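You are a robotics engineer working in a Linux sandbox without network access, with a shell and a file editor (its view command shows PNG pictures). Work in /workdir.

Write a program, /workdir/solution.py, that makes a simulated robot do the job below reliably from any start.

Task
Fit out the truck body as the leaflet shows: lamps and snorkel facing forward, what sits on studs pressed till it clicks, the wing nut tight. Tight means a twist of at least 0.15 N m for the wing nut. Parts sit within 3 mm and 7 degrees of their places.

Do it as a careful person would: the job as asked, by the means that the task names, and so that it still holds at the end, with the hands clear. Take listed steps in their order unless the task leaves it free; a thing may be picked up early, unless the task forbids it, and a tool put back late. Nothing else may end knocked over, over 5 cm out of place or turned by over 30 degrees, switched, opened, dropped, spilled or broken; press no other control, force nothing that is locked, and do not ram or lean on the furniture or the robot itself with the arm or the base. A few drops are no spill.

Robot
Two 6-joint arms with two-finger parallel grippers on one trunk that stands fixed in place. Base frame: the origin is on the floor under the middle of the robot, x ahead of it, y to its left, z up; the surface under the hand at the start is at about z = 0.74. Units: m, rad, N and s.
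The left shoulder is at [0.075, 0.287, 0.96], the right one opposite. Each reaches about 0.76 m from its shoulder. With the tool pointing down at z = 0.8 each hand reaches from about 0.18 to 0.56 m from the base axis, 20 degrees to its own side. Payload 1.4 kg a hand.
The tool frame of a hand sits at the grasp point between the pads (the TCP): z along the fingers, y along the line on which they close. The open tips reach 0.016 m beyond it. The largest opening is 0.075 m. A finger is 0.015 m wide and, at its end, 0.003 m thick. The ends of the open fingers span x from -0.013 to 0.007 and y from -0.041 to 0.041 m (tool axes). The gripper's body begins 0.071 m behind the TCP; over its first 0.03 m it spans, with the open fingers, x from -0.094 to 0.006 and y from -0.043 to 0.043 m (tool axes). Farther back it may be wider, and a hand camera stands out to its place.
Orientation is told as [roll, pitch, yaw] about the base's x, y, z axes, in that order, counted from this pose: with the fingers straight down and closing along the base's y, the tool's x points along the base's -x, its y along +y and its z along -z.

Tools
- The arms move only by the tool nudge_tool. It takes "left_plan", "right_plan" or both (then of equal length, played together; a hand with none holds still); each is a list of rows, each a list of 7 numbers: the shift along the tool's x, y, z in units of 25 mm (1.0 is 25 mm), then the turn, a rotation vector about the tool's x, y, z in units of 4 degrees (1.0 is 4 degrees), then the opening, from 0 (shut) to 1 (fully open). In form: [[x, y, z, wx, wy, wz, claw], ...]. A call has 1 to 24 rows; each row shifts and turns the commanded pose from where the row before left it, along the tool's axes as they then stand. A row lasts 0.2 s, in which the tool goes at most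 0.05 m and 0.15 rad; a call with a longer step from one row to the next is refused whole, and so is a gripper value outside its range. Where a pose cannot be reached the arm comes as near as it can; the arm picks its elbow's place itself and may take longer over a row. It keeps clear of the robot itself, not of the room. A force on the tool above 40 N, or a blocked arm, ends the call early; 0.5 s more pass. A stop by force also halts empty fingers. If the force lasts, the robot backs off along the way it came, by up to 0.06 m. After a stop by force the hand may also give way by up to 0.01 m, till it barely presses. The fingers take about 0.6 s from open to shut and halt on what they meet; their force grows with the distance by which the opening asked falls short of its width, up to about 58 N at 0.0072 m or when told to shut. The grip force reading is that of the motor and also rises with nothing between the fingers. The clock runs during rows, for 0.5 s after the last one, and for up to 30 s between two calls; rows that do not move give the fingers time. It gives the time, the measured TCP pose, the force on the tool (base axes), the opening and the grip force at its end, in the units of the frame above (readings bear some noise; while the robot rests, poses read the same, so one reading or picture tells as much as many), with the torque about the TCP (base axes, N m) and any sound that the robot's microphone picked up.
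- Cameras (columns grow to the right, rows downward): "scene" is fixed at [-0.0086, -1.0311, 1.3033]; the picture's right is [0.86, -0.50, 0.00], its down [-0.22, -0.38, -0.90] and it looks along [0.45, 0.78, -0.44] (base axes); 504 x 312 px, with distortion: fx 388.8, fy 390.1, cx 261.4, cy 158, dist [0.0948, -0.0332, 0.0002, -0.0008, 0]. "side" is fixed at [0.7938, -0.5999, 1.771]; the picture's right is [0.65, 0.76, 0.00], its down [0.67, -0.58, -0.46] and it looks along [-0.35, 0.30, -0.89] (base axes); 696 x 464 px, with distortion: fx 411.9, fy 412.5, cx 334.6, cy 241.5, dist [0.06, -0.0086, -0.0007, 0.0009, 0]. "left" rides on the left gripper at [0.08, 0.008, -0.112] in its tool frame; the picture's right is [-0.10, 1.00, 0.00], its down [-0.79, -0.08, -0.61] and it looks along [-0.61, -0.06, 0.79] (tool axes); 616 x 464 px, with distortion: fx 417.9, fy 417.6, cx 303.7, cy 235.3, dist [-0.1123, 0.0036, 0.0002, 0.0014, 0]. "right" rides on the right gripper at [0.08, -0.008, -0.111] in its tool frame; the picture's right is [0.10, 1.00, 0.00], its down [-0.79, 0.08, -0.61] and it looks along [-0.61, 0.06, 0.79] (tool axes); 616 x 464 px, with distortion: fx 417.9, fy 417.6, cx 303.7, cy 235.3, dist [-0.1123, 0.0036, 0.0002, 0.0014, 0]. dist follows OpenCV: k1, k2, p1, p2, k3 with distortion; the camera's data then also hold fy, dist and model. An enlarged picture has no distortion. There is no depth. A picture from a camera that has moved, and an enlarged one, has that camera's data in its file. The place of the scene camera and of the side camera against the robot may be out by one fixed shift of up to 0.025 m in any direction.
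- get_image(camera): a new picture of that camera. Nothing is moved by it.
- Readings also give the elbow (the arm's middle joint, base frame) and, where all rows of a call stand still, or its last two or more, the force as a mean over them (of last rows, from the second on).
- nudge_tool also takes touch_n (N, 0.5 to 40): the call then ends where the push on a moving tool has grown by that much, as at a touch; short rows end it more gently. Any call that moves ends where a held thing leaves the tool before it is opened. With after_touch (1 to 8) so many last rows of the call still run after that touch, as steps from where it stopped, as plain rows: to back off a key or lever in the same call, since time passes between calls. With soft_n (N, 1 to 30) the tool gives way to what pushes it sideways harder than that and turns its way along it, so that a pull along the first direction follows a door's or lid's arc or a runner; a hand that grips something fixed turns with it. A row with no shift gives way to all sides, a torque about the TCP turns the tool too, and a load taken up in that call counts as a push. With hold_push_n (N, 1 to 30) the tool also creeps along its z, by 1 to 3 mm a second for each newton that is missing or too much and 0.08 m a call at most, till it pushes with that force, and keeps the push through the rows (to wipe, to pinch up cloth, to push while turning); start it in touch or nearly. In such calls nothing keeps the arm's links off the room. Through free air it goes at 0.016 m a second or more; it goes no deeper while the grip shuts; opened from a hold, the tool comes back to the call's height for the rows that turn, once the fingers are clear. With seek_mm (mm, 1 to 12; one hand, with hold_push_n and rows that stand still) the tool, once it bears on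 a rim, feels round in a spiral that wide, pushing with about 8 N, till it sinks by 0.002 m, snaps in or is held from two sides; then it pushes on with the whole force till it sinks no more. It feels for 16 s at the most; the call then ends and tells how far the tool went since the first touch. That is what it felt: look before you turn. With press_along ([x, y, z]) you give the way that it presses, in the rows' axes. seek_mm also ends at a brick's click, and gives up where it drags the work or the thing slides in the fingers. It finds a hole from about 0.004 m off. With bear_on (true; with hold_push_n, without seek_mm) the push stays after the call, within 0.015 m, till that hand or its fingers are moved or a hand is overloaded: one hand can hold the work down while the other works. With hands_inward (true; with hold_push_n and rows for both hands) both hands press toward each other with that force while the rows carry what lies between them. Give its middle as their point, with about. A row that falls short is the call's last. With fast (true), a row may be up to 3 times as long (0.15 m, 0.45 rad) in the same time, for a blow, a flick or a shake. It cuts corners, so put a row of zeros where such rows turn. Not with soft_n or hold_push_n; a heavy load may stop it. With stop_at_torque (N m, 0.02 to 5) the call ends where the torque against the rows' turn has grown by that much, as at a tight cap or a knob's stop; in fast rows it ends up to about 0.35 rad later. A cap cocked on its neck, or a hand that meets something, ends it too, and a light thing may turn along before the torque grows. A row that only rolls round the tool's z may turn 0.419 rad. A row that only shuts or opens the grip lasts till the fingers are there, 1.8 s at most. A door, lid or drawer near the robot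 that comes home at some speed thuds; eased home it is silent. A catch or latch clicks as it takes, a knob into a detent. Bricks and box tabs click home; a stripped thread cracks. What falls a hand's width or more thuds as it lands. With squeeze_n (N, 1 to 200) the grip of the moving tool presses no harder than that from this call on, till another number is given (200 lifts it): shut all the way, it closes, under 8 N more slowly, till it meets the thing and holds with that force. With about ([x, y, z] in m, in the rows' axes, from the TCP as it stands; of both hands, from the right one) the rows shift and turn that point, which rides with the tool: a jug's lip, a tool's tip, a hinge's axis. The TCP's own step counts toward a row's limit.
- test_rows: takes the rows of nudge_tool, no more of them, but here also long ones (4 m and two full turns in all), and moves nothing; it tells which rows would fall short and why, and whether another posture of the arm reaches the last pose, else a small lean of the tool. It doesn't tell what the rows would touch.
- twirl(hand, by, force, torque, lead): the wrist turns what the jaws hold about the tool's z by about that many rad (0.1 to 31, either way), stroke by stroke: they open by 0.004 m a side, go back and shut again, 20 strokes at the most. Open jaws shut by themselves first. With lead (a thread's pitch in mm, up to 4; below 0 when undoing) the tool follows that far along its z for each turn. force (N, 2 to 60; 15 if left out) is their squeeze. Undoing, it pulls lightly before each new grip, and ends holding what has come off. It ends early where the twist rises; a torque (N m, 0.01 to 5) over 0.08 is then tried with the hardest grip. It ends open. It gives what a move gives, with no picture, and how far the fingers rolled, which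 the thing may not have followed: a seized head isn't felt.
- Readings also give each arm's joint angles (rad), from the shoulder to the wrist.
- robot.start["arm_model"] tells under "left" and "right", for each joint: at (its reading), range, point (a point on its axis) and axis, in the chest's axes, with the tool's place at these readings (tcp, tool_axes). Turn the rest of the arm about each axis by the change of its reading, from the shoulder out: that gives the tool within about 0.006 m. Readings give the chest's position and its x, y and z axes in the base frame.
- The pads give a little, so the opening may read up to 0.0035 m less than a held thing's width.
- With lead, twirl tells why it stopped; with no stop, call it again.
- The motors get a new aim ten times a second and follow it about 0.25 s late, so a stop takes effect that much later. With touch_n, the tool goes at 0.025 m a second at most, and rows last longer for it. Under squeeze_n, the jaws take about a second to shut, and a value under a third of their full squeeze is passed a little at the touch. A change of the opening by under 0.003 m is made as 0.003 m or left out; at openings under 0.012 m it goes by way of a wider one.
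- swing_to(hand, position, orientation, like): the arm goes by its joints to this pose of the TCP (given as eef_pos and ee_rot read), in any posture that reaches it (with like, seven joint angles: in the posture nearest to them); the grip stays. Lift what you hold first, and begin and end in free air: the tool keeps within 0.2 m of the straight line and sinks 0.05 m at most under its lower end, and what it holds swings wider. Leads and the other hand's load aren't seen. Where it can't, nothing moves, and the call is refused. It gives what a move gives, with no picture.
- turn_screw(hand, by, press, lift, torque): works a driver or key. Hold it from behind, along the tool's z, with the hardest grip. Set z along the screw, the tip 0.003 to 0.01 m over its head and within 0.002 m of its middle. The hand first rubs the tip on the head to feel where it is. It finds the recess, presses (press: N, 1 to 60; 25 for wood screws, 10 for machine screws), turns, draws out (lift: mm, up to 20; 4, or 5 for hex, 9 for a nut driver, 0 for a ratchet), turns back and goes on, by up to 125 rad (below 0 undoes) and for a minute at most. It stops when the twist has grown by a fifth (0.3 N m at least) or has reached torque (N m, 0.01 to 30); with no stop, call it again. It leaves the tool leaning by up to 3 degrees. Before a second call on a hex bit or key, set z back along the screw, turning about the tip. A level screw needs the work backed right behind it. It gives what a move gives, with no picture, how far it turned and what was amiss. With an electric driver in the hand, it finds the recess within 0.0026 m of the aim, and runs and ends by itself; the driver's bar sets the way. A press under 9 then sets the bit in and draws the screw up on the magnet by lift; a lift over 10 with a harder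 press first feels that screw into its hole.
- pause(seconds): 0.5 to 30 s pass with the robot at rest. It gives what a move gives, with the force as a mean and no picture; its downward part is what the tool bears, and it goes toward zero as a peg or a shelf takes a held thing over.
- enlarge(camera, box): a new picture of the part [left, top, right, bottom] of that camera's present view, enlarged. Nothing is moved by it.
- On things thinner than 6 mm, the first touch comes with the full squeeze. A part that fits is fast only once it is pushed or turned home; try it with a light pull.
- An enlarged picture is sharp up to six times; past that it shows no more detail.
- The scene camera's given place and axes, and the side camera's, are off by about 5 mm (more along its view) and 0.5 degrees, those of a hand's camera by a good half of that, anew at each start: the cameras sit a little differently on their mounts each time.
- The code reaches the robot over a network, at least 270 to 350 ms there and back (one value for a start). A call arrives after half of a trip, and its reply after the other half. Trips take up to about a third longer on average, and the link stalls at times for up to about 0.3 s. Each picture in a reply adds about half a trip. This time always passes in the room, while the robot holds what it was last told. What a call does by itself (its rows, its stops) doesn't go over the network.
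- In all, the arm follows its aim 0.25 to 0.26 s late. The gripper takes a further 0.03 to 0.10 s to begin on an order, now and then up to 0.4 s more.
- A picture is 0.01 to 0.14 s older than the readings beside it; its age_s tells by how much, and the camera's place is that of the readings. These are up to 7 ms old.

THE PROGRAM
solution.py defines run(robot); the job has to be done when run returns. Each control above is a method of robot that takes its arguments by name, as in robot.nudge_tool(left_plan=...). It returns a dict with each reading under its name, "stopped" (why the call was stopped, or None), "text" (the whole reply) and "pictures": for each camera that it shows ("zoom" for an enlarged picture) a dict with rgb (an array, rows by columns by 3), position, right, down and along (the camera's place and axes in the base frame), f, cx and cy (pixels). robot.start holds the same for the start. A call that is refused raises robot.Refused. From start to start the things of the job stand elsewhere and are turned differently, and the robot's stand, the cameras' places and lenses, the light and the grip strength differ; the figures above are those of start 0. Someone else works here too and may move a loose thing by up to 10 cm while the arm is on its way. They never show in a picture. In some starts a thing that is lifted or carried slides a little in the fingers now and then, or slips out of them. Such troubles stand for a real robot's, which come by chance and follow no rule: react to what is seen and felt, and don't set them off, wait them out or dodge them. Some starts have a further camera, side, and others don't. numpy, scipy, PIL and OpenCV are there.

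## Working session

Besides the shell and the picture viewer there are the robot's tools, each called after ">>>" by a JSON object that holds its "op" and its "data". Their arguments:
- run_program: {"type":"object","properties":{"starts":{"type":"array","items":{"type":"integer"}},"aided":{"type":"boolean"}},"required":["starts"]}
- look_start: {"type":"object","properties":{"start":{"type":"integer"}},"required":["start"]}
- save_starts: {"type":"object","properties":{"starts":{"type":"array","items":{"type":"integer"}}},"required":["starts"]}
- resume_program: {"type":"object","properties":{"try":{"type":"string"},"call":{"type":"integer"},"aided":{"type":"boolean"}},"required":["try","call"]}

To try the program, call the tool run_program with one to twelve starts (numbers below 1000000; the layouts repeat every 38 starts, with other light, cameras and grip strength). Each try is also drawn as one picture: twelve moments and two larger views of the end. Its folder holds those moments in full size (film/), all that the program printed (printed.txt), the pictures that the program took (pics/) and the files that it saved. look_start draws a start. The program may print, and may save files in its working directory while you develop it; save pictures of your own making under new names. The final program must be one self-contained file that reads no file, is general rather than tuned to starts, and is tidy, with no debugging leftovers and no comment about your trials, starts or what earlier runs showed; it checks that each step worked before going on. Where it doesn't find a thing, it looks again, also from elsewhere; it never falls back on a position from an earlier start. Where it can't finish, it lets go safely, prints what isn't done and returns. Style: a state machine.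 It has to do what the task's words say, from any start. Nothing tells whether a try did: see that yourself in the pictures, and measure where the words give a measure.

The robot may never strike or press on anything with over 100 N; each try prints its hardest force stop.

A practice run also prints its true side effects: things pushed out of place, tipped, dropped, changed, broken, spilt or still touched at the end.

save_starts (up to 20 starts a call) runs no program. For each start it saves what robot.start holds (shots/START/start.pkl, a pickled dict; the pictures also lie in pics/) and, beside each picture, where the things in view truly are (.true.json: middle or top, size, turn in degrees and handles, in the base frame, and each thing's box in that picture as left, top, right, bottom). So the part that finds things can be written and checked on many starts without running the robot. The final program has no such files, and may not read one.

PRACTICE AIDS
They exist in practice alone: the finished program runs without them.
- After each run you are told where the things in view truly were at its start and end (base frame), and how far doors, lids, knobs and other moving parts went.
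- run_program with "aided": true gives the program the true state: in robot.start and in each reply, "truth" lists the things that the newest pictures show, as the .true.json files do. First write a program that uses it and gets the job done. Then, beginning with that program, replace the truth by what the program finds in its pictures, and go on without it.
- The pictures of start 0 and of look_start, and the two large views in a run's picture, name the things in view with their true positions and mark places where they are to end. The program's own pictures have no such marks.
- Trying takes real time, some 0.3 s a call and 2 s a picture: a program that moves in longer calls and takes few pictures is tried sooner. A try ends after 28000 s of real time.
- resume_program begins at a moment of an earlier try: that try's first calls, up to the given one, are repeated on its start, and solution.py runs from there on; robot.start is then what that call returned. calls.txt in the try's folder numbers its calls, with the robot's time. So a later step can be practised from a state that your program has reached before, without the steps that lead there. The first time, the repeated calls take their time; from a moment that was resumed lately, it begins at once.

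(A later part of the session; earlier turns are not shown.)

```bash
cd /workdir && cat src/i_plan.py
```

```text
# ---------------------------------------------------------------- choosing hands, grasps and ways round

BACK_OFF = 0.04
REGRASP = 1.5  # what it costs to put a thing down and take it anew
BULKY = {'leaflet': 999, 'rack': 4, 'pallet': 1.5, 'tyre': 1.5, 'bull bar': 1.5}  # and to put some things aside
WINGS = Pinch((0, 0, 0), X, 38, ())  # the fingers' way round the nut's wings


@dataclasses.dataclass
class Move:
    """A thing, as turned by one of its twins, is taken to a place: on its base, or on the table if there is none."""
    thing: Thing
    twin: np.ndarray
    arm: Arm
    grasp: Grasp
    place: np.ndarray
    base: Thing = None
    origin: np.ndarray = None  # where on the table it came from
    stroke: float = 0.0        # how far the hand can turn it there


def lean(tools):
    return np.arccos(np.clip(-tools[..., 2, 2], -1, 1))


def heading_of(place):
    return np.arctan2(place[1, 0], place[0, 0])


def slide(start, end, pitch):
    """Poses about so far apart that lead from one pose on the table to another."""
    step = np.r_[end[:3, 3] - start[:3, 3], vector_of(end[:3, :3] @ start[:3, :3].T)]
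    count = 1 + int((norm(step[:3]) + 0.2 * norm(step[3:])) / pitch)
    return displaced(start, np.arange(1, count + 1)[:, None] / count * step)


def lies_on(thing, pallet):
    return clearance(placed(shift(-0.008 * Z) @ thing.pose, thing.solid.balls), [(pallet.solid, pallet.pose)], 0) < 0.004 and thing.middle[2] > PALLET_Z


def strain(arm, tools, rise, fine):
    """What it costs an arm to work at each of some tool poses: infinite where it cannot get there, back off and rise."""
    costs = np.full(len(tools), np.inf)
    rough, margins = backward(arm.hand, tools)
    near = np.flatnonzero(margins > -0.25)
    if len(near):
        at = displaced(tools[near], -arm.errors @ arm.effects(rough[near])[1])
        postures, margins = backward(arm.hand, np.stack([at, at @ shift(-0.025 * Z), shift(rise * Z) @ at], 1))
        margins = (margins + (0, 0.03, 0.03)).min(1)
        good = (margins > 0.06) & (np.abs(postures - postures[:, :1]).max((1, 2)) < 0.6)
        costs[near] = np.where(good, np.clip(1.3 - margins / 0.2, 0, None), np.inf)
        shy = shyness(at[good])
        costs[near[good]] += np.where(shy > 0, np.clip(1.5 - shy / 0.01, 0, None), np.inf)
        costs[near] += ((0.5 if fine else 0.35) / np.maximum(postures[:, 0, 2] - BEND, 0.1)) ** 2  # a stretched arm is unsteady
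        if fine:  # and a wrist far from over the work gives way to a push
            points, axes, _ = chain(arm.hand, postures[:, 0])
            levers = np.abs(np.cross(axes[:, 3:5], at[:, None, :3, 3] - points[:, 3:5])[..., 2]).max(1)
            costs[near] += np.clip((levers - 0.13) / 0.03, 0, None)
    return costs + (lean(tools) / ((38 if fine else 70) * DEG)) ** 2


def tightness(sweeps, places, obstacles):
    """What it costs to squeeze the hand in between other things."""
    room = clearance(placed(places, sweeps), obstacles, TABLE_Z + 0.2 * MM, 0.003)
    return np.where(room > 0.6 * MM, 1 - room / 0.003, np.inf)


class Planner:
    def __init__(self, world):
        self.world, self.arms, self.random = world, list(world.arms.values()), np.random.default_rng(0)
        self.shunned = []   # arms and tool poses at which something went wrong
        self.reserved = []  # solids and poses where nothing may be put down
        self.stubborn = collections.Counter()  # how often each thing could not be put aside

    def costs(self, grasps, places, obstacles, entry=None):
        """For each arm, pose and grasp, what it costs to take or leave a thing; with an entry, on studs or in a holder that high."""
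        tools = (places[:, None] @ grasps.tools).reshape(-1, 4, 4)
        lowest = np.array([(grasps.sweeps @ np.float32([*place[2, :3], -1])).min(1) + place[2, 3] for place in places]).ravel()
        costs, which = np.full((len(self.arms), len(tools)), np.inf), np.flatnonzero((lean(tools) < 75 * DEG) & (lowest > TABLE_Z))
        for row, arm in zip(costs, self.arms):
            row[which] = strain(arm, tools[which], 0.015 + (entry or 0) * MM, entry is not None)
        which = np.flatnonzero(np.isfinite(costs).any(0))
        if len(which):
            costs[:, which] += tightness(grasps.sweeps[which % len(grasps)], places[which // len(grasps)], obstacles)
        for row, arm in zip(costs, self.arms):
            which = np.flatnonzero(np.isfinite(row))
            if len(which):
                row[which[clearance(link_balls(arm.hand, backward(arm.hand, tools[which])[0]), obstacles[:-1]) < 0.012]] = np.inf
        for arm, tool in self.shunned:
            costs[self.arms.index(arm)] += 1.5 * np.exp(-(((tools - tool) / (0.6, 0.6, 0.6, 0.03)) ** 2).sum((1, 2)))
        return costs.reshape(len(self.arms), len(places), len(grasps))

    def efforts(self, *task):
        """For each arm and grasp, the least of these costs, and at which pose that is."""
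        costs = self.costs(*task)
        return costs.min(1), costs.argmin(1)

    def strokes(self, seat, obstacles):
        """For each arm and grasp, the least cost of a stroke that turns the nut on, the pose at which it starts, and its angle."""
        grasps, places = KINDS['nut'].grasps, seat @ spins(24)[::-1]
        usable = [k for k, grasp in enumerate(grasps) if grasp.pinch.axis[0] and lean(grasp.tool) < 25 * DEG]
        costs = np.full((len(self.arms), len(places), len(grasps)), np.inf)
        costs[..., usable] = self.costs(Grasps(Grasp(WINGS, grasps[k].tool) for k in usable), places, obstacles, 0) + lean(grasps.tools[usable]) / (20 * DEG)
        lengths = np.arange(7, 13)
        costs = np.stack([np.max([np.roll(costs, -k, 1) for k in range(length + 1)], 0) + (12 - length) / 3 for length in lengths], 1)
        costs = costs.reshape(len(self.arms), -1, len(grasps))
        return costs.min(1), places[costs.argmin(1) % len(places)], lengths[costs.argmin(1) // len(places)] * 15 * DEG

    def rough_grasps(self, thing):
        def feasible(tools):
            low = placed(tools, hand_balls(0.02)[::3]) @ (0, 0, 1, -1)
            return (low.min(1) > carry(thing.pose, thing.solid.corners)[:, 2].min() - 3 * MM) & (np.max([backward(hand, tools)[1] for hand in HANDS], 0) > -0.1)
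        return thing.kind.rough_grasps(thing.pose, feasible)

    def table(self):
        """The table's axes, and the corners of a part of it that is sure: where things stood, and to both sides of the leaflet."""
        axes = self.world.grid.pose if self.world.grid else np.eye(4)
        feet = [carry(inv(axes) @ thing.home, thing.solid.corners[(thing.solid.corners @ thing.home[2, :3]).argsort()[:8]]) for thing in self.world.things]
        sides = [carry(inv(axes), leaflet.middle) + 0.56 * side * Y for leaflet in self.world.named('leaflet') for side in SIDES]
        feet = np.vstack(feet + sides + [carry(inv(axes), self.world.under_hands)])
        return axes, feet.min(0)[:2], feet.max(0)[:2]

    def free_places(self, thing, count, near=None, lies=None):
        """Poses at which a thing could lie free on the table, anywhere or close to some others, and what their narrowness costs."""
        solid, (axes, low, high), tilt = thing.solid, self.table(), thing.kind.topples * DEG
        lies = np.array(lies or [*thing.kind.rests, *[rot_y(side * tilt) for side in SIDES if tilt]])
        if near is None:
            tries = count * int(8 + (solid.radius / 0.014) ** 2)
            spots = carry(axes, np.c_[self.random.uniform(low, high, (tries, 2)), np.zeros(tries)])
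            rotations = turns(2, self.random.uniform(0, 2 * np.pi, tries)) @ lies[self.random.integers(len(lies), size=tries)]
        else:
            near = near[self.random.integers(len(near), size=4 * count)]
            spots = near[:, :3, :3] @ solid.middle + near[:, :3, 3] + self.random.normal(0, 0.035, (len(near), 3))
            rotations = turns(2, self.random.normal(0, 0.3, len(near))) @ near[:, :3, :3]
        places = resting(solid, rotations, spots)
        balls = placed(places, solid.balls[:60])
        flat = carry(inv(axes), balls[..., :3])[..., :2]
        reach = cdist(spots[:, :2], [shoulder[:2] for shoulder in SHOULDERS.values()]).min(1)
        room = clearance(balls, self.world.obstacles(thing) + self.reserved, 0, 0.035)
        good = np.flatnonzero(((flat > low) & (flat < high)).all((1, 2)) & (reach > 0.17) & (reach < 0.58) & (room > 0.014))[:count]
        return places[good], 1 - room[good] / 0.035

    def route(self, things, final, direct=True):
        """The first move of the easiest way for one of some like things to a goal that costs each arm and grasp so much.

        The move has no place if it goes straight there."""
        kind, holding = things[0].kind, things[0].kind.grasps.costs
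        takings, twins = map(np.array, zip(*[self.efforts(kind.grasps, thing.pose @ kind.twins, self.world.obstacles(thing), None if thing.parent is None else kind.entry)
                                             for thing in things]))
        if not np.isfinite(takings.min()):
            return self.rescue(things[self.random.integers(len(things))])
        leavings, places, further = [final], [None], np.zeros(1)
        totals = (takings + holding + final)[None] + (0 if direct else np.inf)
        for count in (60, 30, 30, 60, 30):
            if totals.min() < REGRASP + final.min() + 1 or not np.isfinite(final.min()):
                break
            best = np.argsort(totals.min((1, 2, 3))[1:])[:5] + 1
            best = [places[k] for k in best if np.isfinite(totals[k].min())]
            for place, narrow in zip(*self.free_places(things[0], count, np.array(best) if count < 60 and best else None)):
                leavings.append(self.efforts(kind.grasps, place[None], self.world.obstacles(things[0]) + self.reserved[-1:])[0] + narrow / 4)
                places.append(place)
            hops = np.array([(leaving + holding + np.array(leavings)).min((1, 2)) for leaving in leavings]) + REGRASP
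            further = dijkstra(hops, indices=0)
            totals = takings + holding + (np.array(leavings) + further[:, None, None])[:, None]
            totals[0] += 0 if direct else np.inf
        where, which, arm, grasp = np.unravel_index(totals.argmin(), totals.shape)
        log('PLAN', things[0].name, 'direct', totals[0].min(), 'best', totals.min(), 'further', further[where], 'take', takings.min(), 'final', final.min(), len(places))  # dev
        if not np.isfinite(totals.min()):
            raise Trouble(f'no way to move the {things[0].name} was found')
        return Move(things[which], kind.twins[twins[which, arm, grasp]], self.arms[arm], kind.grasps[grasp], places[where])

    def rescue(self, thing):
        """A move that takes a thing, by any rough hold, to where it can be taken properly."""
        grasps, obstacles = self.rough_grasps(thing), self.world.obstacles(thing)
        taking = self.efforts(grasps, thing.pose[None], obstacles)[0] + grasps.costs if grasps else np.full(1, np.inf)
        if not np.isfinite(taking.min()):
            raise Trouble(f'no hold on the {thing.name} was found')
        best = taking.min(0).argsort()[:24]
        grasps, (places, narrow) = Grasps([grasps[k] for k in best]), self.free_places(thing, 100, lies=[settled(thing.kind, thing.pose)[:3, :3]])
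        costs = np.array([taking[:, best] + self.efforts(grasps, shift(4 * MM * Z) @ place[None], obstacles)[0] + extra +
                          self.efforts(thing.kind.grasps, place @ thing.kind.twins, obstacles + self.reserved[-1:])[0].min() for place, extra in zip(places, narrow)])
        log('PLAN rescue', thing.name, taking.min(), costs.min(initial=np.inf))  # dev
        if not np.isfinite(costs.min(initial=np.inf)):
            raise Trouble(f'no free place for the {thing.name} was found')
        where, arm, grasp = np.unravel_index(costs.argmin(), costs.shape)
        return Move(thing, np.eye(4), self.arms[arm], grasps[grasp], places[where])

    def bring(self, things, goals, base=None):
        """The next move that takes one of some like things to one of some poses on a base, or on the table."""
        kind, riders = things[0].kind, [thing for thing in things if thing.parent is not None or base is None]
        final, goal = self.efforts(kind.grasps, goals if base is None else base.pose @ goals, self.world.obstacles(*riders), base and kind.entry)
        move = self.route(riders or things, final)
        if move.place is None:
            move.place, move.base = goals[goal[self.arms.index(move.arm), kind.grasps.index(move.grasp)]], base
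        return move

    def screw(self, nut, seat, truck):
        """The next move that takes the nut to its post, held so that it can be turned on."""
        final, starts, angles = self.strokes(truck.pose @ seat, self.world.obstacles(nut))
        move = self.route([nut], final)
        if move.place is None:
            which = self.arms.index(move.arm), nut.kind.grasps.index(move.grasp)
            move.place, move.base, move.stroke = inv(truck.pose) @ starts[which], truck, angles[which]
        return move

    def aside(self, thing, berth):
        """A move that takes a thing off the reserved part of the table, to where it is handy later on."""
        steps = [step for step in JOB if step.name == thing.name]
        ends = berth @ seats_on_truck(steps[0]) if steps else thing.home[None]
        around = [(KINDS['truck'].solid, berth)] * len(steps[:1]) + [STAND]
        return self.route([thing], self.efforts(thing.kind.grasps, ends, around, thing.kind.entry)[0].clip(None, 3), False)

    # -------- the truck's place

    def lane(self, truck, berth):
        """The space that the truck crosses on its way to a pose."""
        return [(KINDS['berth'].solid, place) for place in slide(truck.pose, berth, 0.03)]

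    def in_lane(self, truck, berth):
        """The loose things that the truck would come close to, the topmost first."""
        lane, loose = self.lane(truck, berth), [thing for thing in self.world.things if thing.parent is None and thing is not truck]
        found = [thing for thing in loose if clearance(placed(thing.pose, thing.solid.balls), lane, 0) < (0.002 if thing.name == 'leaflet' else 0.012)]
        return [thing for thing in loose if thing not in found and any(one.name == 'pallet' and lies_on(thing, one) for one in found)] + \
            sorted(found, key=lambda thing: thing.name == 'pallet')

    def load(self, truck, place):
        """The truck and what is on it, were it at another pose."""
        return [(thing.solid, place @ inv(truck.pose) @ thing.pose) for thing in self.world.things if thing.rides_on(truck)]

    def eases(self, truck):
        """For each loose part, a function that tells what it costs to take it beside some solids in the truck's stead."""
        def ease(thing, rough, solids):
            obstacles = solids + self.world.obstacles(thing, truck)
            least = self.efforts(thing.kind.grasps, thing.pose @ thing.kind.twins, obstacles)[0].min()
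            if np.isfinite(least) or not rough():
                return least
            return REGRASP + (self.efforts(rough(), thing.pose[None], obstacles)[0] + rough().costs).min()
        return {thing: functools.partial(ease, thing, functools.cache(functools.partial(self.rough_grasps, thing)))
                for thing in self.world.things if thing.parent is None and any(step.name == thing.name for step in JOB)}

    def reach(self, step, place):
        """What a step costs the arms with the truck at a pose."""
        if step.name == 'nut':
            return self.strokes(place @ seats_of(step)[0], built(place, JOB[:-1]) + [STAND])[0].min()
        return self.efforts(KINDS[step.name].grasps, place @ seats_on_truck(step), [STAND], 0)[0].min()

    def berth(self, truck, steps, urgency):
        """A pose for the truck, and the things to be moved first since they are in its way or would be hemmed in there.

        The pose frees parts that cannot be taken now, or else suits the next of some steps and the hardest ones."""
        def cost(place):
            total = sum(min(eases[thing](self.load(truck, place)), 60) for thing in eases if not np.isfinite(now[thing]))
            total += sum(weight * min(self.reach(step, place), 8) for step, weight in weights.items() if weight)
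            if place is here:
                return total - REGRASP
            return total + sum(BULKY.get(thing.name, 0.5) + 3 * self.stubborn[thing] ** 2 for thing in self.in_lane(truck, place)) + 3 * gap(here, place)[0]
        here, heading, eases = truck.pose, heading_of(truck.pose), self.eases(truck)
        weights = {step: max(urgency * (step is steps[0]), {'board': 2, 'nut': 0.3}.get(step.name, 0)) for step in steps}
        now = {thing: ease(self.load(truck, here)) for thing, ease in eases.items()}
        turned = rot_z(np.sign(heading) * np.clip(abs(heading), 85 * DEG, 95 * DEG))
        berth = min([here] + [pose(turned, (x, y, TABLE_Z)) for x in np.arange(0.38, 0.49, 0.02) for y in np.arange(-0.24, 0.25, 0.04)], key=cost)
        berth = berth if apart(here, berth, 0.02, 6 * DEG) else here
        blockers = [] if berth is here else self.in_lane(truck, berth)
        hemmed = [thing for thing, ease in eases.items() if thing not in blockers and self.stubborn[thing] < 2 and
                  ease(self.load(truck, berth) if thing.name == 'rack' else built(berth, JOB)) > now[thing] + 2 * REGRASP]
        return berth, blockers + hemmed

    def tow(self, truck, berth):
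        """A move that slides the truck to a pose, or as far toward it as one hold allows."""
        grasps, places = truck.kind.grasps, np.array(slide(truck.pose, berth, 0.03))
        costs = [self.efforts(grasps, place[None], self.load(truck, place) + [STAND])[0] for place in places]
        costs = np.maximum.accumulate(np.maximum(costs, self.efforts(grasps, truck.pose[None], self.world.obstacles())[0]))
        costs += grasps.costs + (lean(grasps.tools) / (30 * DEG)) ** 4
        costs[:-1] += 3 + np.arange(len(places) - 1)[::-1, None, None] / 10
        log('PLAN tow', costs.min((1, 2)))  # dev
        if not np.isfinite(costs.min()):
            raise Trouble('no hold on the truck was found')
        far, arm, grasp = np.unravel_index(costs.argmin(), costs.shape)
        return Move(truck, np.eye(4), self.arms[arm], grasps[grasp], places[far])

    def way_out(self, move):
        """A place on the table for what a hand holds, as it now lies in the fingers."""
        thing, grasps = move.thing, Grasps([Grasp(move.grasp.pinch, inv(move.thing.local))])
        places, narrow = self.free_places(thing, 200)
        costs = narrow + [self.efforts(grasps, place[None], self.world.obstacles(thing))[0][self.arms.index(move.arm), 0] for place in places]
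        if np.isfinite(costs.min(initial=np.inf)):
            return places[costs.argmin()]
        if move.origin is None:
            raise Trouble(f'no free place for the {thing.name} was found')
        return move.origin

    def poke(self, thing):
        """The arm, and its tool's pose on a thing, with which to press it home."""
        pokes = thing.kind.pokes
        costs = self.efforts(pokes, thing.pose[None], self.world.obstacles(), 0)[0] + lean(pokes.tools) / (20 * DEG)
        if not np.isfinite(costs.min()):
            raise Trouble(f'the {thing.name} cannot be pressed')
        arm, which = np.unravel_index(costs.argmin(), costs.shape)
        return self.arms[arm], pokes.tools[which]
```

```bash
cd /workdir && cat src/j_hands.py
```

```text
# ---------------------------------------------------------------- taking, leaving and fitting things

TOUCH = 3.0   # N, with which a thing is set down or slid about
PRESS = 24.0  # N, with which it is pressed home
TOW = 7.5     # N, with which the truck slides
LONGEST_TOW = np.array([0.025, 0.025, 0, 0, 0, 0.12])  # how much further the hand may aim when the truck lags
LONGEST_LEAD = 0.097  # an arm that trails its command by more counts as blocked


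class Handler:
    def __init__(self, surveyor):
        self.surveyor, self.driver, self.world, self.random = surveyor, surveyor.driver, surveyor.world, surveyor.random

    def go(self, arm, *tools):
        """Travels to the first of some tool poses that is within reach."""
        postures, margins = arm.posture(np.array(tools))
        good = np.flatnonzero((margins > 0.03) | (margins == margins.max()) & (margins > 0))
        if not len(good):
            raise Trouble(f'the {arm.hand} arm cannot reach there')
        self.driver.travel(arm, postures[good[0]])

    def watch(self, arm, things, *zoom):
        return self.surveyor.look(self.world.cameras[arm.hand], things, *zoom)

    def sees(self, arm, thing, leeway):
        """Whether the hand's camera shows a thing where it should be, or within some leeway (mm, degrees). None if it is hidden."""
        things = [thing] + ([thing.parent] if isinstance(thing.parent, Thing) else [])
        seen = self.watch(arm, things, thing.middle, max(1.5 * thing.solid.radius, 0.03), thing).get(thing)
        if seen is False:
            self.world.doubt(thing, spread_about(thing.pose, thing.middle, *leeway))
            seen = self.watch(arm, things, thing.middle, 1.5 * thing.solid.radius + 0.02).get(thing)
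        return seen

    def confirm(self, arm, thing, leeway=((3, 3, 0.5), (1, 1, 8))):
        if self.sees(arm, thing, leeway) is False:
            raise Astray(thing)

    def opening_for(self, thing, grasp):
        """As wide as the neighbours allow."""
        widers = np.array([6, 9, 13, 18, 24]) * MM
        rooms = clearance(placed(thing.pose, np.array([grasp.sweep(wider) for wider in widers])), self.world.obstacles(), TABLE_Z - MM, 0.01)
        return np.clip(grasp.width + widers[(rooms + 0.05 * widers).argmax()], 0.013, OPEN)

    def take(self, arm, thing, grasp):
        """Shuts the fingers on a thing."""
        def goal(back):
            return thing.pose @ grasp.tool @ shift(-back * Z)
        log('TAKE', thing.name, arm.hand, grasp.pinch.point, grasp.pinch.axis, 'lean', lean(goal(0)) / DEG, 'q', arm.posture(goal(0))[0])  # dev
        self.driver.grip(arm, self.opening_for(thing, grasp))
        self.go(arm, goal(BACK_OFF))
        self.watch(arm, self.world.things)
        self.confirm(arm, thing)
        for back, within in ((0.017, 1.5 * MM), (0, 0.8 * MM)):
            self.driver.glide(arm, goal(back))
            self.confirm(arm, thing)
            self.driver.settle(arm, goal(back), yardstick(arm.pose, [carry(arm.pose, 0.012 * Z)], tilt=0.02), within * (1 + (thing.name == 'truck')), 5)
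        self.driver.grip(arm, 0)
        log('  shut', arm.width / MM, 'of', grasp.width / MM, self.driver.reply[arm.hand + '_finger_force'], step_of(inv(goal(0)) @ arm.pose) * UNITS)  # dev
        if not (arm.width > 1.5 * MM if grasp.rough else -min(4.5 * MM, 0.7 * grasp.width) < arm.width - grasp.width < 3 * MM):
            self.world.doubt(thing, lying_spread(thing.solid, thing.pose, 5, 10))
            raise Trouble(f'the fingers missed the {thing.name}')
        arm.hold = arm.width

    def lift(self, arm, thing, grasp, height):
        """Lifts what the fingers have shut on, and sees how it lies in them."""
        self.world.hand_over(thing, arm)
        arm.held = thing
        if grasp.rough:
            return self.driver.glide(arm, shift(height * Z) @ arm.pose, free=False)
        about = adjoint(inv(thing.local) @ shift(carry(thing.local, np.multiply(grasp.pinch.point, MM))))
        self.world.doubt(thing, about @ spread_of((0.5, 3, 0.5), (3, 2, 3)) @ about.T)
        self.world.fuse(arm, thing, inv(grasp.tool), inv(about @ spread_of((100, 0.4, 100), (4, 90, 4)) @ about.T))
        self.driver.glide(arm, shift(height * Z) @ arm.pose, free=False)
        self.check_hold(arm)
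        log('  in hand', step_of(thing.local @ grasp.tool) * UNITS, np.sqrt(np.diag(self.world.spread_between(arm, thing))) * UNITS)  # dev

    def check_hold(self, arm):
        if arm.emptied or self.sees(arm, arm.held, (3, 8)) is False:
            raise Trouble(f'the {arm.held.name} is not in the fingers as it should be')

    def release(self, arm, parent):
        thing, arm.held = arm.held, None
        self.world.hand_over(thing, parent)
        self.world.doubt(thing, spread_of(1.2, 1.5))
        self.back_off(arm)

    def back_off(self, arm):
        self.driver.grip(arm, max(arm.width + 8 * MM, 0.013))
        self.driver.glide(arm, arm.pose @ shift(-BACK_OFF * Z), free=False)

    def tow(self, arm, truck, goal):
        """Slides the truck to a pose by the wall that the fingers have shut on."""
        hold, lead = inv(truck.pose) @ arm.pose, np.zeros(6)
        way = unit(goal[:3, 3] - truck.pose[:3, 3])
        for place in list(slide(truck.pose, goal, 0.015)) + [goal] * 2:
            q, before = arm.posture(displaced(place, lead) @ hold)[0], arm.pose
            aim = q + arm.leads(q, np.sign(q - arm.q)) + self.driver.offsets(arm, TOW * way, truck.pose[:3, 3])
            self.driver.bear(arm, np.linspace(arm.aim, aim, 6)[1:])
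            turn = heading_of(arm.pose @ inv(before))
            truck.local = shift((arm.pose - before)[:3, 3] * (1, 1, 0) + before[:3, 3]) @ pose(rot_z(turn)) @ shift(-before[:3, 3]) @ truck.local
            self.world.doubt(truck, spread_about(truck.pose, arm.pose[:3, 3], (2, 2, 0.2), (0.2, 0.2, 1.5)))
            if arm.emptied:
                raise Trouble('the truck has slipped out of the fingers')
            self.watch(arm, [truck])
            miss = np.r_[(place - truck.pose)[:2, 3], 0, 0, 0, heading_of(place @ inv(truck.pose))]
            lead = (lead + 0.5 * miss).clip(-LONGEST_TOW, LONGEST_TOW)
            log('  tow', miss * UNITS, lead * UNITS, arm.force, truly(truck))  # dev
        self.ease(arm)
        self.back_off(arm)
        self.world.lay(truck)
        self.confirm(arm, truck)

    def bearings(self, arm, point):
        """How a point on the hand moves for a turn of the shoulder that lowers it, of the trunk, and of the wrist as it slides on."""
        points, axes, _ = chain(arm.hand, arm.q)
        ways = np.cross(axes, point - points)
        wrist = np.sign(ways[3, 2])
        return ways[1], ways[0], wrist * (ways[3] - ways[1] * ways[3, 2] / ways[1, 2]), wrist

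    def land(self, arm, point, drop, force=TOUCH):
        """Lowers a point on the hand by the shoulder till it bears on something."""
        shoulder = np.eye(6)[1]
        start = arm.q + arm.leads(arm.q, shoulder)
        touch = start - shoulder * max(drop, 0) / self.bearings(arm, point)[0][2]
        push = self.driver.offsets(arm, -force * Z, point)
        self.driver.bear(arm, [start, touch] + [touch + share * push for share in (0.25, 0.5, 0.75, 1, 1)])

    def ease(self, arm):
        """Takes all force off what the hand touches."""
        self.driver.play(arm, np.linspace(arm.aim, arm.q + arm.leads(arm.q, 0), 3)[1:])

    def put_down(self, arm, place, rough):
        thing = arm.held

        def goal(height):
            return shift(height * Z) @ place @ inv(thing.local)
        log('PUT', thing.name, place[:3, 3], 'lean', lean(goal(0)) / DEG)  # dev
        self.go(arm, goal(0.04), goal(0.02))
        self.watch(arm, [one for one in self.world.things if one is not thing])
        if not rough:
            self.sees(arm, thing, (4, 12))
        if arm.emptied:
            raise Trouble(f'the {thing.name} has slipped out of the fingers')
        self.driver.glide(arm, goal(0.005))
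        self.driver.settle(arm, goal(0.005), yardstick(arm.pose, [thing.middle], 0.3 * np.eye(3), 0.05), 1.2 * MM, 3)
        low, floor = (carry(at, thing.solid.corners)[:, 2].min() for at in (thing.pose, place))
        self.land(arm, carry(arm.pose, 0.01 * Z), low - floor, 2)
        log('  landed', (carry(thing.pose, thing.solid.corners)[:, 2].min() - TABLE_Z) / MM, step_of(inv(place) @ thing.pose) * UNITS)  # dev
        self.ease(arm)
        self.release(arm, None)
        self.world.lay(thing, floor)
        self.confirm(arm, thing, ((6, 6, 0.3), (1, 1, 20)))

    def retreat(self, arm):
        """Gets a hand out into free air. What has slipped from it is lost."""
        if arm.held is not None and arm.emptied:
            self.world.lose(arm.held)
            arm.held = None
        if self.driver.room(arm, arm.q[None], self.driver.bulk(arm), self.world.obstacles(arm), False)[0] < 0.01:
            self.ease(arm)
            if arm.held is None and arm.opening == 0:
                self.driver.grip(arm, max(arm.width + 8 * MM, 0.013))
            ways = [shift(0.025 * Z) @ arm.pose, arm.pose @ shift(-0.03 * Z)]
            self.driver.glide(arm, ways[arm.held is None], free=False)

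    # -------- on the truck

    def study(self, arm):
        """Looks closely at the held thing and at what is on the truck."""
        thing, truck = arm.held, self.world.named('truck')[0]
        things = [one for one in self.world.things if one is thing or one.rides_on(truck)]
        middle = carry(thing.pose, thing.solid.middle * (1, 1, 0.3))
        if self.watch(arm, things, middle, max(1.4 * thing.solid.radius, 0.05)).get(thing) is False:
            self.check_hold(arm)

    def approach(self, arm, base, seat):
        thing = arm.held
        tool = base.pose @ shift(thing.kind.entry * MM * Z) @ seat @ inv(thing.local)
        self.go(arm, *[shift(height * Z) @ tool for height in (0.04, 0.03, 0.02, 0.012)])
        self.world.doubt(thing, spread_of(0.3, 0.5))
        seen = self.watch(arm, self.world.things)
        if seen.get(self.world.named('truck')[0]) is False:
            raise Astray(self.world.named('truck')[0])
        self.check_hold(arm)

    def hover(self, arm, base, seat, short, above=3.5 * MM):
        """Brings the held thing to where the shoulder alone will lower it onto its studs, or some way short of them."""
        thing = arm.held
        for attempt in range(4):
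            down, _, onward, _ = self.bearings(arm, thing.foot)
            way = down / down[2]
            goal = shift(above * way - short * unit(onward)) @ base.pose @ shift(thing.kind.entry * MM * Z) @ seat @ inv(thing.local)
            rows = yardstick(arm.pose, thing.kind.feet(thing.pose), np.eye(3) - np.outer(way, Z) + 0.2 * np.outer(Z, Z), 0.025)
            miss = norm(rows @ step_of(inv(arm.pose) @ goal))
            log('  hover', miss / MM, step_of(inv(base.pose @ seat) @ thing.pose) * UNITS, np.sqrt(np.diag(self.world.spread_between(base, thing))) * UNITS)  # dev
            if attempt and miss < (0.6 + 0.3 * attempt) * MM:
                return
            if gap(arm.pose, goal)[0] > 6 * MM and attempt < 2:
                self.driver.glide(arm, goal)
            else:
                self.driver.settle(arm, goal, rows, 0.6 * MM, 5)
            self.study(arm)

    def feel(self, arm, centre, reach):
        """Sweeps the held thing from side to side on top of its studs, creeping on. True once it has dropped onto them or is held by them."""
        point = first = arm.held.foot
        drag, urge, swing, caught = 0.35 * TOUCH, 0.014, reach + 1.5 * MM, 0
        for side in SIDES * 6:
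            _, sideways, onward, wrist = self.bearings(arm, point)
            across, q = side * unit(sideways), arm.q.copy()
            q[0] += side * ((centre - point) @ across + swing) / norm(sideways)
            q[3] += wrist * urge
            lead = self.driver.offsets(arm, drag * across, point).clip((-1, -1, -1, -1, -0.015, -0.01), (1, 1, 1, 1, 0.015, 0.01))
            aim = q + arm.leads(q, np.array([side, 1, 0, 0, 0, 0])) + lead + self.driver.offsets(arm, -TOUCH * Z, point)
            self.driver.bear(arm, [arm.aim + share * (aim - arm.aim) for share in (0.6, 0.75, 0.9, 1)])
            before, point = point, arm.held.foot
            log('   feel', (point - centre) @ unit(sideways) / MM, (point - centre) @ unit(onward) / MM, 'drag', drag, 'urge', urge / MM, 'sunk', (first - point)[2] / MM)  # dev
            caught = (caught + 1) * (drag > 0.65 * TOUCH and (point - before) @ across < 5 * MM)
            if first[2] - point[2] > 2.8 * MM or caught == 3:
                return True
            if (point - centre) @ unit(onward) > reach or abs((point - centre) @ across) > swing + 4 * MM:
                break
            drag = np.clip(drag + 0.1 * (swing - (point - centre) @ across) / MM, 0, 0.8 * TOUCH)
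            urge = np.clip(urge + 0.8 * (0.8 * MM - (point - before) @ unit(onward)) / norm(onward), -0.02, 0.06)
        return False

    def press(self, arm, point):
        """Pushes straight down on a point, harder and harder till there is a click, and eases off again."""
        rest, each = arm.q + arm.leads(arm.q, np.eye(6)[1]), self.driver.offsets(arm, -Z, point)
        forces = np.linspace(0, 1.35 * PRESS, 60)
        leads = norm(forward(arm.hand, rest + forces[:, None] * each)[:, :3, 3] - arm.read[:3, 3], axis=1)
        most, clicks = np.interp(LONGEST_LEAD, leads, forces), self.driver.clicks
        for forces in ((0.25, 0.5, 0.7, 0.85, 1, 1), (1.1, 1.2, 1.35, 1.35)):
            going = self.driver.play(arm, [rest + min(share * PRESS, most) * each for share in forces])
            log('  press', min(forces[-1] * PRESS, most), 'F', arm.force, 'clicks', self.driver.clicks - clicks)  # dev
            if self.driver.clicks > clicks or not going or most <= PRESS:
                break
        self.driver.play(arm, np.linspace(arm.aim, rest, 5)[1:])
        self.ease(arm)
        return self.driver.clicks > clicks

    def sink(self, arm, base, seat):
        """Lowers a thing that has found its holder or post to the bottom."""
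        thing = arm.held
        for _ in range(4):
            height = (inv(base.pose @ seat) @ thing.pose)[2, 3]
            log('  sink', height / MM)  # dev
            if height < 2 * MM:
                return True
            if height > 6 * MM:
                self.driver.glide(arm, shift(-(height - 3 * MM) * Z) @ arm.pose, pace=0.006, free=False)
            self.land(arm, thing.foot, min(height, 4 * MM))
        return False

    def enter(self, arm, base, seat, attempt):
        """Sets the held thing on its studs, or in its holder, once. False if it stayed on top or went beside them."""
        thing, entry = arm.held, arm.held.kind.entry * MM

        def height():
            return (thing.foot - thing.kind.feet(base.pose @ seat).mean(0))[2]
        self.hover(arm, base, seat, (0, 1, 2, 0, 3, -1)[attempt % 6] * MM)
        self.land(arm, thing.foot, height() - entry)
        log('  landed', step_of(inv(base.pose @ seat) @ thing.pose) * UNITS, 'F', arm.force)  # dev
        centre = thing.kind.feet(base.pose @ seat).mean(0)
        sunk = height() < entry - 3.2 * MM or self.feel(arm, centre, (2.5 + 0.3 * attempt) * MM) or height() < entry - 2.4 * MM
        return sunk and norm((thing.foot - centre)[:2]) < 5 * MM

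    def seated(self, arm, base, seat):
        """Whether the camera shows the held thing some way down on its studs."""
        self.world.doubt(arm.held, spread_of(1, 2))
        self.study(arm)
        beside, above, tilt = arm.held.misfit(base.pose @ seat)
        log('  seated?', beside / MM, above / MM, tilt / DEG)  # dev
        return beside < 2.2 * MM and above < (arm.held.kind.entry - 2.2) * MM and tilt < 8 * DEG

    def withdraw(self, arm, base, seat):
        rise = (arm.held.kind.entry + 7) * MM - (inv(base.pose @ seat) @ arm.held.pose)[2, 3]
        self.ease(arm)
        self.driver.glide(arm, shift(max(rise, 5 * MM) * Z) @ arm.pose, free=False)
        self.world.doubt(arm.held, spread_of(0.3, 0.7))
        self.study(arm)

    def poke(self, arm, thing, tool):
        """Presses a thing that sits on its studs home with the shut fingertips. True if it clicks."""
        def goal(height):
            return shift(height * Z) @ thing.pose @ tool
        log('POKE', thing.name, arm.hand, 'lean', lean(goal(0)) / DEG)  # dev
        self.driver.grip(arm, 0)
        self.go(arm, goal(0.03), goal(0.02))
        self.watch(arm, self.world.things)
        self.driver.glide(arm, goal(0.005))
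        self.sees(arm, thing, (1, 2))
        tip = carry(arm.pose, 0.016 * Z)
        self.driver.settle(arm, goal(0.004), yardstick(arm.pose, [tip], np.diag((1, 1, 0.2))), 1.0 * MM, 5)
        self.land(arm, carry(arm.pose, 0.016 * Z), (arm.pose - goal(0))[2, 3] + 1.5 * MM)
        clicked = self.press(arm, carry(arm.pose, 0.016 * Z))
        self.world.doubt(thing, spread_of(1, 1))
        self.driver.glide(arm, shift(0.025 * Z) @ arm.pose, free=False)
        return clicked
```

```bash
cd /workdir && cat src/k_job.py; sed -n 311,337p src/f_world.py; cat dev/devlog.py dev/h_group.py build.py
```

```text
# ---------------------------------------------------------------- the job, as a state machine: each state returns the next

PATIENCE = 6  # troubles after which a step is given up


class Job:
    def __init__(self, robot, world):
        self.world, self.driver = world, Driver(robot, world)
        self.surveyor, self.planner = Surveyor(self.driver), Planner(world)
        self.hands = Handler(self.surveyor)
        self.steps, self.fitted, self.failures = list(JOB), {}, collections.Counter()
        self.step = self.move = self.aim = self.berth = None
        self.clicked, self.chores = False, []

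    def run(self, state):
        while state is not None:
            try:
                state = state()
            except Trouble as trouble:
                log('TROUBLE', state.__name__, trouble)  # dev
                state = self.note(trouble)

    def note(self, trouble):
        """Keeps in mind what went wrong, so that the next try differs."""
        if isinstance(trouble, Astray):
            self.world.lose(trouble.thing)
        elif self.aim is not None:
            self.planner.shunned.append((self.move.arm, self.aim @ self.move.grasp.tool))
        self.failures[self.step] += 0.5 if isinstance(trouble, Astray) else 1
        self.aim = None
        return self.recover if self.failures[self.step] < 2 * PATIENCE else self.finish

    @property
    def truck(self):
        if not self.world.named('truck'):
            raise Trouble('the truck was not found')
        return self.world.named('truck')[0]

    def due(self, step):
        below = {'nut': 'tyre'}.get(step.name, step.base)
        ready = below == 'truck' or any(done.name == below for done in self.fitted)
        return ready and step not in self.fitted and self.failures[step] < PATIENCE

    def survey(self):
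        self.surveyor.survey()
        return self.choose

    def choose(self):
        keep(self)  # dev
        left = [step for step in self.steps if self.due(step)]
        if not left:
            return self.tidy
        self.step = 'berth'
        if self.berth is None and self.failures[self.step] < PATIENCE:
            ahead = [step for step in self.steps[self.steps.index(left[0]):] if step not in self.fitted]
            self.berth, self.chores = self.planner.berth(self.truck, ahead, 1 + self.failures[left[0]] / 2)
            log('BERTH', self.truck.pose[:2, 3], self.berth[:2, 3], [thing.name for thing in self.chores])  # dev
        if self.berth is not None and (self.chores or apart(self.truck.pose, self.berth, 0.02, 6 * DEG)):
            return self.clear
        self.step, self.planner.reserved = left[0], []
        things = [thing for thing in self.world.named(self.step.name) if thing not in self.fitted.values()]
        if not things or not self.world.named(self.step.base):
            raise Trouble(f'no {self.step.name} was found')
        if self.step.name == 'nut':
            self.move = self.planner.screw(things[0], seats_of(self.step)[0], self.truck)
        else:
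            self.move = self.planner.bring(things, seats_of(self.step), self.world.named(self.step.base)[0])
        return self.fetch

    def clear(self):
        """Takes the next thing out of the truck's way, or else goes on to tow it."""
        self.planner.reserved = self.planner.lane(self.truck, self.berth)
        if not self.chores:
            return self.tow
        thing = self.chores.pop(0)
        self.planner.stubborn[thing] += 1
        self.move = self.planner.aside(thing, self.berth)
        return self.fetch

    def tow(self):
        self.move = move = self.planner.tow(self.truck, self.berth)
        self.aim, self.berth = move.thing.pose, None
        self.hands.take(move.arm, move.thing, move.grasp)
        self.hands.tow(move.arm, move.thing, move.place)
        return self.choose

    def fetch(self):
        move = self.move
        rise = 0.02 + (move.thing.parent is not None) * move.thing.kind.entry * MM
        self.world.relabel(move.thing, move.twin)
        self.aim = move.thing.pose
        self.hands.take(move.arm, move.thing, move.grasp)
        move.origin = move.thing.pose if move.thing.parent is None else None
        self.hands.lift(move.arm, move.thing, move.grasp, rise)
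        return self.put_down if move.base is None else self.screw if move.stroke else self.fit

    def put_down(self):
        self.aim = self.move.place
        self.hands.put_down(self.move.arm, self.move.place, self.move.grasp.rough)
        self.planner.stubborn[self.move.thing] = 0
        return self.choose

    def fit(self):
        """Sets the held part on its studs and presses it, or lowers it into its holder, and lets go."""
        arm, thing, base, seat = self.move.arm, self.move.thing, self.move.base, self.move.place
        log('FIT', thing.name, arm.hand, 'lean', lean(base.pose @ seat @ inv(thing.local)) / DEG, 'q', arm.posture(base.pose @ seat @ inv(thing.local))[0])  # dev
        self.aim, self.clicked = base.pose @ seat, False
        self.hands.approach(arm, base, seat)
        for attempt in range(7):
            if self.hands.enter(arm, base, seat, attempt):
                if thing.kind.crown is None:
                    done = self.hands.sink(arm, base, seat)
                else:
                    self.clicked = thing.name != 'rack' and self.hands.press(arm, thing.foot)
                    done = self.clicked or thing.name == 'rack' or self.hands.seated(arm, base, seat)
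                if done:
                    log('ENTERED', thing.name, attempt)  # dev
                    self.hands.ease(arm)
                    self.hands.release(arm, base)
                    return self.check
            self.hands.withdraw(arm, base, seat)
        raise Trouble(f'the {thing.name} did not go into its place')

    def check(self):
        """Sees that a part sits in its place, and presses it with the fingertips if it has not clicked yet."""
        arm, thing, base, seat = self.move.arm, self.move.thing, self.move.base, self.move.place
        self.aim = None
        for _ in range(4):
            seen = self.hands.sees(arm, thing, (2, 4))
            beside, above, tilt = thing.misfit(base.pose @ seat)
            log('LEFT', thing.name, seen, self.clicked, step_of(inv(seat) @ thing.local) * UNITS, truly(thing))  # dev
            if not self.clicked and seen is False:
                raise Astray(thing)
            if not self.clicked and (beside > 4 * MM or tilt > 12 * DEG or (thing.kind.crown is None and above > 3 * MM)):
                raise Trouble(f'the {thing.name} does not sit in its place')
            if self.clicked or thing.kind.crown is None:
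                self.world.fuse(base, thing, seat, inv(spread_of(0.6, (0.5, 0.5, 0.5 if thing.kind.folds < 3 else 90))))
                self.fitted[self.step], self.berth = thing, None if thing.name == 'tyre' else self.berth
                return self.choose
            arm, tool = self.planner.poke(thing)
            self.clicked = self.hands.poke(arm, thing, tool)
            self.planner.shunned.append((arm, thing.pose @ tool))
        raise Trouble(f'the {thing.name} did not click')

    def screw(self):
        arm, nut, truck, seat = self.move.arm, self.move.thing, self.move.base, self.move.place
        log('SCREW', arm.hand, 'lean', lean(truck.pose @ seat @ inv(nut.local)) / DEG, 'stroke', self.move.stroke / DEG)  # dev
        self.hands.approach(arm, truck, seat)
        keep(self, 'nut')  # dev
        raise SystemExit

    def recover(self):
        for arm in self.world.arms.values():
            self.hands.retreat(arm)
            if arm.held is not None:
                self.hands.put_down(arm, self.planner.way_out(self.move), self.move.grasp.rough)
        self.berth = None
        return self.search

    def search(self):
        if self.surveyor.missing():
            self.surveyor.search()
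        return self.choose

    def tidy(self):
        """Brings the truck, and then the pallet, back to where they stood."""
        self.step, self.berth = 'tidy', shift(-0.015 * X) @ self.truck.home
        if apart(self.truck.pose, self.truck.home, 0.038, 20 * DEG):
            self.chores = self.planner.in_lane(self.truck, self.berth)
            return self.clear
        self.planner.reserved = []
        for pallet in self.world.named('pallet'):
            if all(apart(pallet.pose, home, 0.035, 20 * DEG) for home in pallet.home @ pallet.kind.twins):
                self.move = self.planner.bring([pallet], shift(-0.01 * X) @ pallet.home @ pallet.kind.twins)
                return self.fetch
        return self.finish

    def finish(self):
        """Lets go, takes the hands clear and tells what is not done."""
        for arm in self.world.arms.values():
            with contextlib.suppress(Trouble):
                if arm.held is not None:
                    self.hands.release(arm, None)
                self.driver.travel(arm, self.driver.parking(arm))
        undone = [step.name for step in self.steps if step not in self.fitted]
        print('Not fitted: ' + ', '.join(undone) if undone else 'Everything is fitted.')


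def run(robot):
    job = Job(robot, World(robot.start))
    job.run(job.survey)
            match = GridMatch(view, inv(eye) @ self.grid.pose, spread, self.scene(eye))
            log('   grid', view.camera.name, match.quality, match.length, getattr(match, 'surprise', 0))  # dev
            if match.quality < 0.5 or match.length < 80 or match.surprise > 35:
                return False
            if max(spread[0, 0], spread[1, 1]) > (0.2 * PITCH) ** 2:  # one line may be taken for the next
                floor = spread_of((500, 500, 0.2), 0.03)
        self.accept(view, self.grid, match, floor)
        return True

    def see_fingers(self, view):
        """Sets a hand's camera right against the fingers that it shows."""
        arm = view.camera.parent
        for k, side in enumerate(SIDES):
            scene, offset = self.scene(view.camera.pose @ view.offset), shift(side * Y * arm.width / 2)
            index, change = len(self.things) + 3 * HANDS.index(arm.hand) + 1 + k, adjoint(inv(offset))
            spread = change @ self.spread_between(view.camera, arm) @ change.T + spread_of(0.3, 0.2)
            match = Match(view, scene, index, spread, search(view, scene, index, spread)[0])
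            log('   finger', arm.hand, match.quality, match.length, match.surprise)  # dev
            if match.quality > 0.4 and match.surprise < 30:
                self.accept(view, arm, match, spread_of(0.4, 0.3), offset)

    def see(self, view, thing, least=0.45):
        """Looks for a thing where it should be: True if it is there, False if not, None if it is out of sight."""
        scene, index = self.scene(view.camera.pose @ view.offset), self.things.index(thing)
        outline = Outline(view, scene, index, 150)
        if len(outline) < 12:
            return None


# ---- development aids
import pickle, time
UNITS = np.r_[[1e3] * 3, [1 / DEG] * 3]
_LOG = {'file': None, 'trace': [], 't': 0.0, 'calls': 0}


def log(*items):
    def fmt(v):
        if isinstance(v, (float, np.floating)): return f'{v:.2f}'
        if isinstance(v, np.ndarray): return '[' + ' '.join(f'{x:.2f}' if abs(x) < 100 and x != round(x) else f'{x:.0f}' for x in v.ravel()) + ']'
        return str(v)
    if _LOG['file'] is None: _LOG['file'] = open('log.txt', 'w', buffering=1)
    print(f"{_LOG['t']:6.1f}", *map(fmt, items), file=_LOG['file'])


def trace(driver, control, arguments):
    r = driver.reply; _LOG['t'] = r['time_s']
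    _LOG['trace'].append({'control': control, 't': r['time_s'], 'hand': arguments.get('hand') or ('left' if 'left_plan' in arguments else 'right'),
                          **{h: (a.q.copy(), a.aim.copy(), a.learnt.copy(), a.force.copy(), a.width) for h, a in driver.world.arms.items()}})
    known = ('time_s', 'left', 'right', 'chest', 'stops so far', 'head pan')
    extra = [l for l in r['text'].split('\n') if not l.startswith(known)]
    if extra or r['stopped']: log('  !!', control, r['stopped'], extra)


def snap(world, view, things=None, name=None):
    if not _LOG.get('snap', True): return
    scene = world.scene(view.camera.pose @ view.offset)
    im = (255 * (view.rgb.clip(0, 255) / 255) ** .7).astype(np.uint8)
    for k, t in enumerate(world.things):
        if things is None or t in things:
            for u in Outline(view, scene, k, 300).pixels: im[int(round(u[1])), int(round(u[0]))] = (255, 0, 255) if t.parent in world.arms.values() else (0, 255, 0)
    if name is None:
        _LOG['calls'] += 1; name = f"v{_LOG['calls']:03d}_{int(_LOG['t'])}_{view.camera.name}.jpg"; log('   ->', name)
    if name: cv2.imwrite(name, im[..., ::-1], [1, 85])
    if name and globals().get('DUMP', True):
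        arm = view.camera.parent
        pickle.dump(dict(pic={**view.picture, 'rgb': cv2.imencode('.jpg', np.ascontiguousarray(view.picture['rgb']), [1, 97])[1]}, C=view.camera.pose, rel=view.offset, gain=view.gain,
                         mount=view.camera.local, hand=arm and arm.hand, w=arm and arm.width, grid=world.grid and world.grid.pose, truth=_LOG.get('truth'), t=_LOG['t'], q=arm and arm.q,
                         arms={h: (a.pose, a.width) for h, a in world.arms.items()},
                         things=[(t.slots.start, t.name, t.pose, 'held' if isinstance(t.parent, Arm) else t.parent and t.parent.slots.start) for t in world.things]), open(name[:-3] + 'pk', 'wb'))
    return im


import io, zlib, base64, os


class _P(pickle.Pickler):
    def persistent_id(self, o):
        if isinstance(o, type) and globals().get(o.__name__) is o: return ('class', o.__name__)
        if isinstance(o, Kind): return ('kind', next(n for n, k in KINDS.items() if k is o))
        if isinstance(o, Counted): return ('robot', 0)
        if isinstance(o, Pinch):
            for n, k in KINDS.items():
                for i, pinch in enumerate(k.pinches):
                    if pinch is o: return ('pinch', n, i)
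        if isinstance(o, Solid): return ('solid', next(n for n, k in KINDS.items() if k.__dict__.get('solid') is o))


class _U(pickle.Unpickler):
    def persistent_load(self, p):
        if p[0] == 'robot': return _LOG.get('robot')
        if p[0] == 'pinch': return KINDS[p[1]].pinches[p[2]]
        return globals()[p[1]] if p[0] == 'class' else KINDS[p[1]] if p[0] == 'kind' else KINDS[p[1]].solid


def _rebuild(cls):


def freeze(o):
    f = io.BytesIO(); _P(f, 4).dump(o); return zlib.compress(f.getvalue(), 1)


def thaw(b):
    return _U(io.BytesIO(zlib.decompress(b))).load()


def keep_case(tag, world, view=None, **info):
    if not _LOG.get('cases', True): return
    _LOG['case'] = _LOG.get('case', 0) + 1
    v = view and (view.camera.name, {**view.picture, 'rgb': cv2.imencode('.jpg', np.ascontiguousarray(view.picture['rgb']), [1, 97])[1]})
    open(f"c{_LOG['case']:03d}_{tag}.z", 'wb').write(freeze((world, v, info)))
    log('   case', _LOG['case'])


def load_case(path):
    world, v, info = thaw(open(path, 'rb').read())
    view = v and world.cameras[v[0]].view({**v[1], 'rgb': cv2.imdecode(v[1]['rgb'], 1)})
    return world, view, info


class Counted:
    """The robot, with its calls counted."""
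    def __init__(self, robot): self.robot, self.start, self.Refused, self.count = robot, robot.start, robot.Refused, 0
    def __getattr__(self, name):
        def call(**arguments):
            self.count += 1; r = getattr(self.robot, name)(**arguments); _LOG['t'] = r.get('time_s', _LOG['t']); _LOG['truth'] = r.get('truth', _LOG.get('truth')); return r
        return call


TRUE = {'truck': 'truck body', 'rack': 'roof rack', 'lamp': 'spot lamp', 'board': 'recovery board', 'case': 'cargo case', 'cooler': 'cool box',
        'extinguisher': 'model extinguisher', 'tyre': 'spare tyre', 'nut': 'wing nut'}


def truly(thing):
    """The true middle less the believed one (mm), and what else the truth tells."""
    t = _LOG.get('truth') or []
    t = [e for e in (t['things'] if isinstance(t, dict) else t) if e['name'] == TRUE.get(thing.name, thing.name) and 'centre' in e]
    if not t: return 'TRUE -'
    e = min(t, key=lambda e: norm(thing.middle - e['centre']))
    return f"TRUE {((e['centre'] - thing.middle) / MM).round(1).tolist()} c {e['centre']} yaw {e['yaw']} tilt {e['tilt']} z {e['foot_top_z']}"


def checkpoint(driver, tag, extra=None):
    n = getattr(driver.robot, 'count', 0)
    open(f'k{n:04d}_{tag.replace(" ", "")}.z', 'wb').write(freeze((driver.world, n, extra))); log('== checkpoint', n, tag)


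def begin(robot):
    robot = Counted(robot); extra = None
    if 'RESUME' in globals():
        world, robot.count, extra = thaw(base64.b64decode(RESUME))
    else: world = World(robot.start)
    for a in world.arms.values(): a.__dict__.setdefault('learnt', np.zeros((2, 6)))
    driver = Driver(robot, world); surveyor = Surveyor(driver)
    return world, driver, surveyor, extra


def guarded(function, world):
    import traceback
    t0 = time.process_time()
    try: function()
    except Exception: print(traceback.format_exc()[-700:]); log(traceback.format_exc())
    print('t', _LOG['t'], 'cpu', round(time.process_time() - t0), 'pics', _LOG['calls'])
    pickle.dump([(t.name, t.pose) for t in world.things], open('world.pkl', 'wb')); pickle.dump(_LOG['trace'], open('trace.pkl', 'wb'))


def keep(job, tag=''):
    n = getattr(job.driver.robot, 'count', 0)
    job.driver.reply = {k: v for k, v in job.driver.reply.items() if k not in ('pictures', 'truth')}
    open(f'j{n:04d}_{len(job.fitted)}{tag}.z', 'wb').write(freeze((job, n))); log('== keep', n, len(job.fitted), tag)
    if len(job.fitted) >= globals().get('UNTIL', 99) or sum(job.failures.values()) >= globals().get('FAILS', 99): raise SystemExit


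def run(robot):
    import traceback
    robot = _LOG['robot'] = Counted(robot); t0 = time.process_time()
    if 'RESUME' in globals():
        got = thaw(base64.b64decode(RESUME))
        if len(got) == 3: job, robot.count = Job(robot, got[0]), got[1]
        else: job, robot.count = got
        fresh = Job(robot, job.world)
        for a, b in ((job, fresh), (job.driver, fresh.driver), (job.planner, fresh.planner), (job.surveyor, fresh.surveyor), (job.hands, fresh.hands), (job.world, World(robot.start))):
            for k, v in b.__dict__.items(): a.__dict__.setdefault(k, v)
        for a in job.world.arms.values(): a.__dict__.setdefault('learnt', np.zeros((2, 6))); a.__dict__.setdefault('hold', 0)
        job.hands.surveyor, job.hands.driver, job.surveyor.driver = job.surveyor, job.driver, job.driver
        if not isinstance(job.planner.shunned, list): job.planner.shunned = []
        job.failures.clear()
        state = getattr(job, globals().get('STATE', 'choose'))
    else: job = Job(robot, World(robot.start)); state = job.survey
    try:
        if 'hook' in globals(): state = hook(job) or state
        job.run(state)
    except SystemExit: pass
    except Exception: print(traceback.format_exc()[-600:]); log(traceback.format_exc())
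    print('t', _LOG['t'], 'cpu', round(time.process_time() - t0), 'pics', _LOG['calls'], 'fitted', len(job.fitted), 'failures', sum(job.failures.values()))
    pickle.dump([(t.name, t.pose) for t in job.world.things], open('world.pkl', 'wb')); pickle.dump(_LOG['trace'], open('trace.pkl', 'wb'))
def hook(job):
    n = int(round(job.driver.robot.start['right_eef_pos'][0] * 1e4)) if GROUP == '?' else 0
    names = {'A': ('snorkel', 'winch', 'bull bar'), 'B': ('water can', 'fuel can', 'cooler', 'extinguisher', 'tyre', 'nut'), 'C': ('tyre', 'nut'),
             'D': ('snorkel', 'winch', 'bull bar', 'water can', 'fuel can', 'cooler', 'extinguisher', 'tyre', 'nut'), 'R': ('rack', 'board', 'case')}[GROUP]
    job.steps = [s for s in JOB if s.name in names]
"""python build.py [harness.py] [checkpoint.z]: dev build;  python build.py final : stripped build"""
import sys,glob,base64
text=''.join(open(f).read() for f in sorted(glob.glob('/workdir/src/*.py')))
if sys.argv[1:]==['final']: text=''.join(l for l in text.splitlines(True) if not l.rstrip().endswith('# dev'))
else:
    text+=open('/workdir/dev/devlog.py').read()+''.join('\n\n'+open('/workdir/dev/'+f).read() for f in sys.argv[1:] if f.endswith('.py'))
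    text+=''.join('\nRESUME = %r\n'%base64.b64encode(open(f,'rb').read()) for f in sys.argv[1:] if f.endswith('.z'))
    text+=''.join('\n'+f+'\n' for f in sys.argv[1:] if '=' in f)
compile(text,'solution.py','exec');open('/workdir/solution.py','w').write(text);print(len(text.splitlines()),'lines')
```

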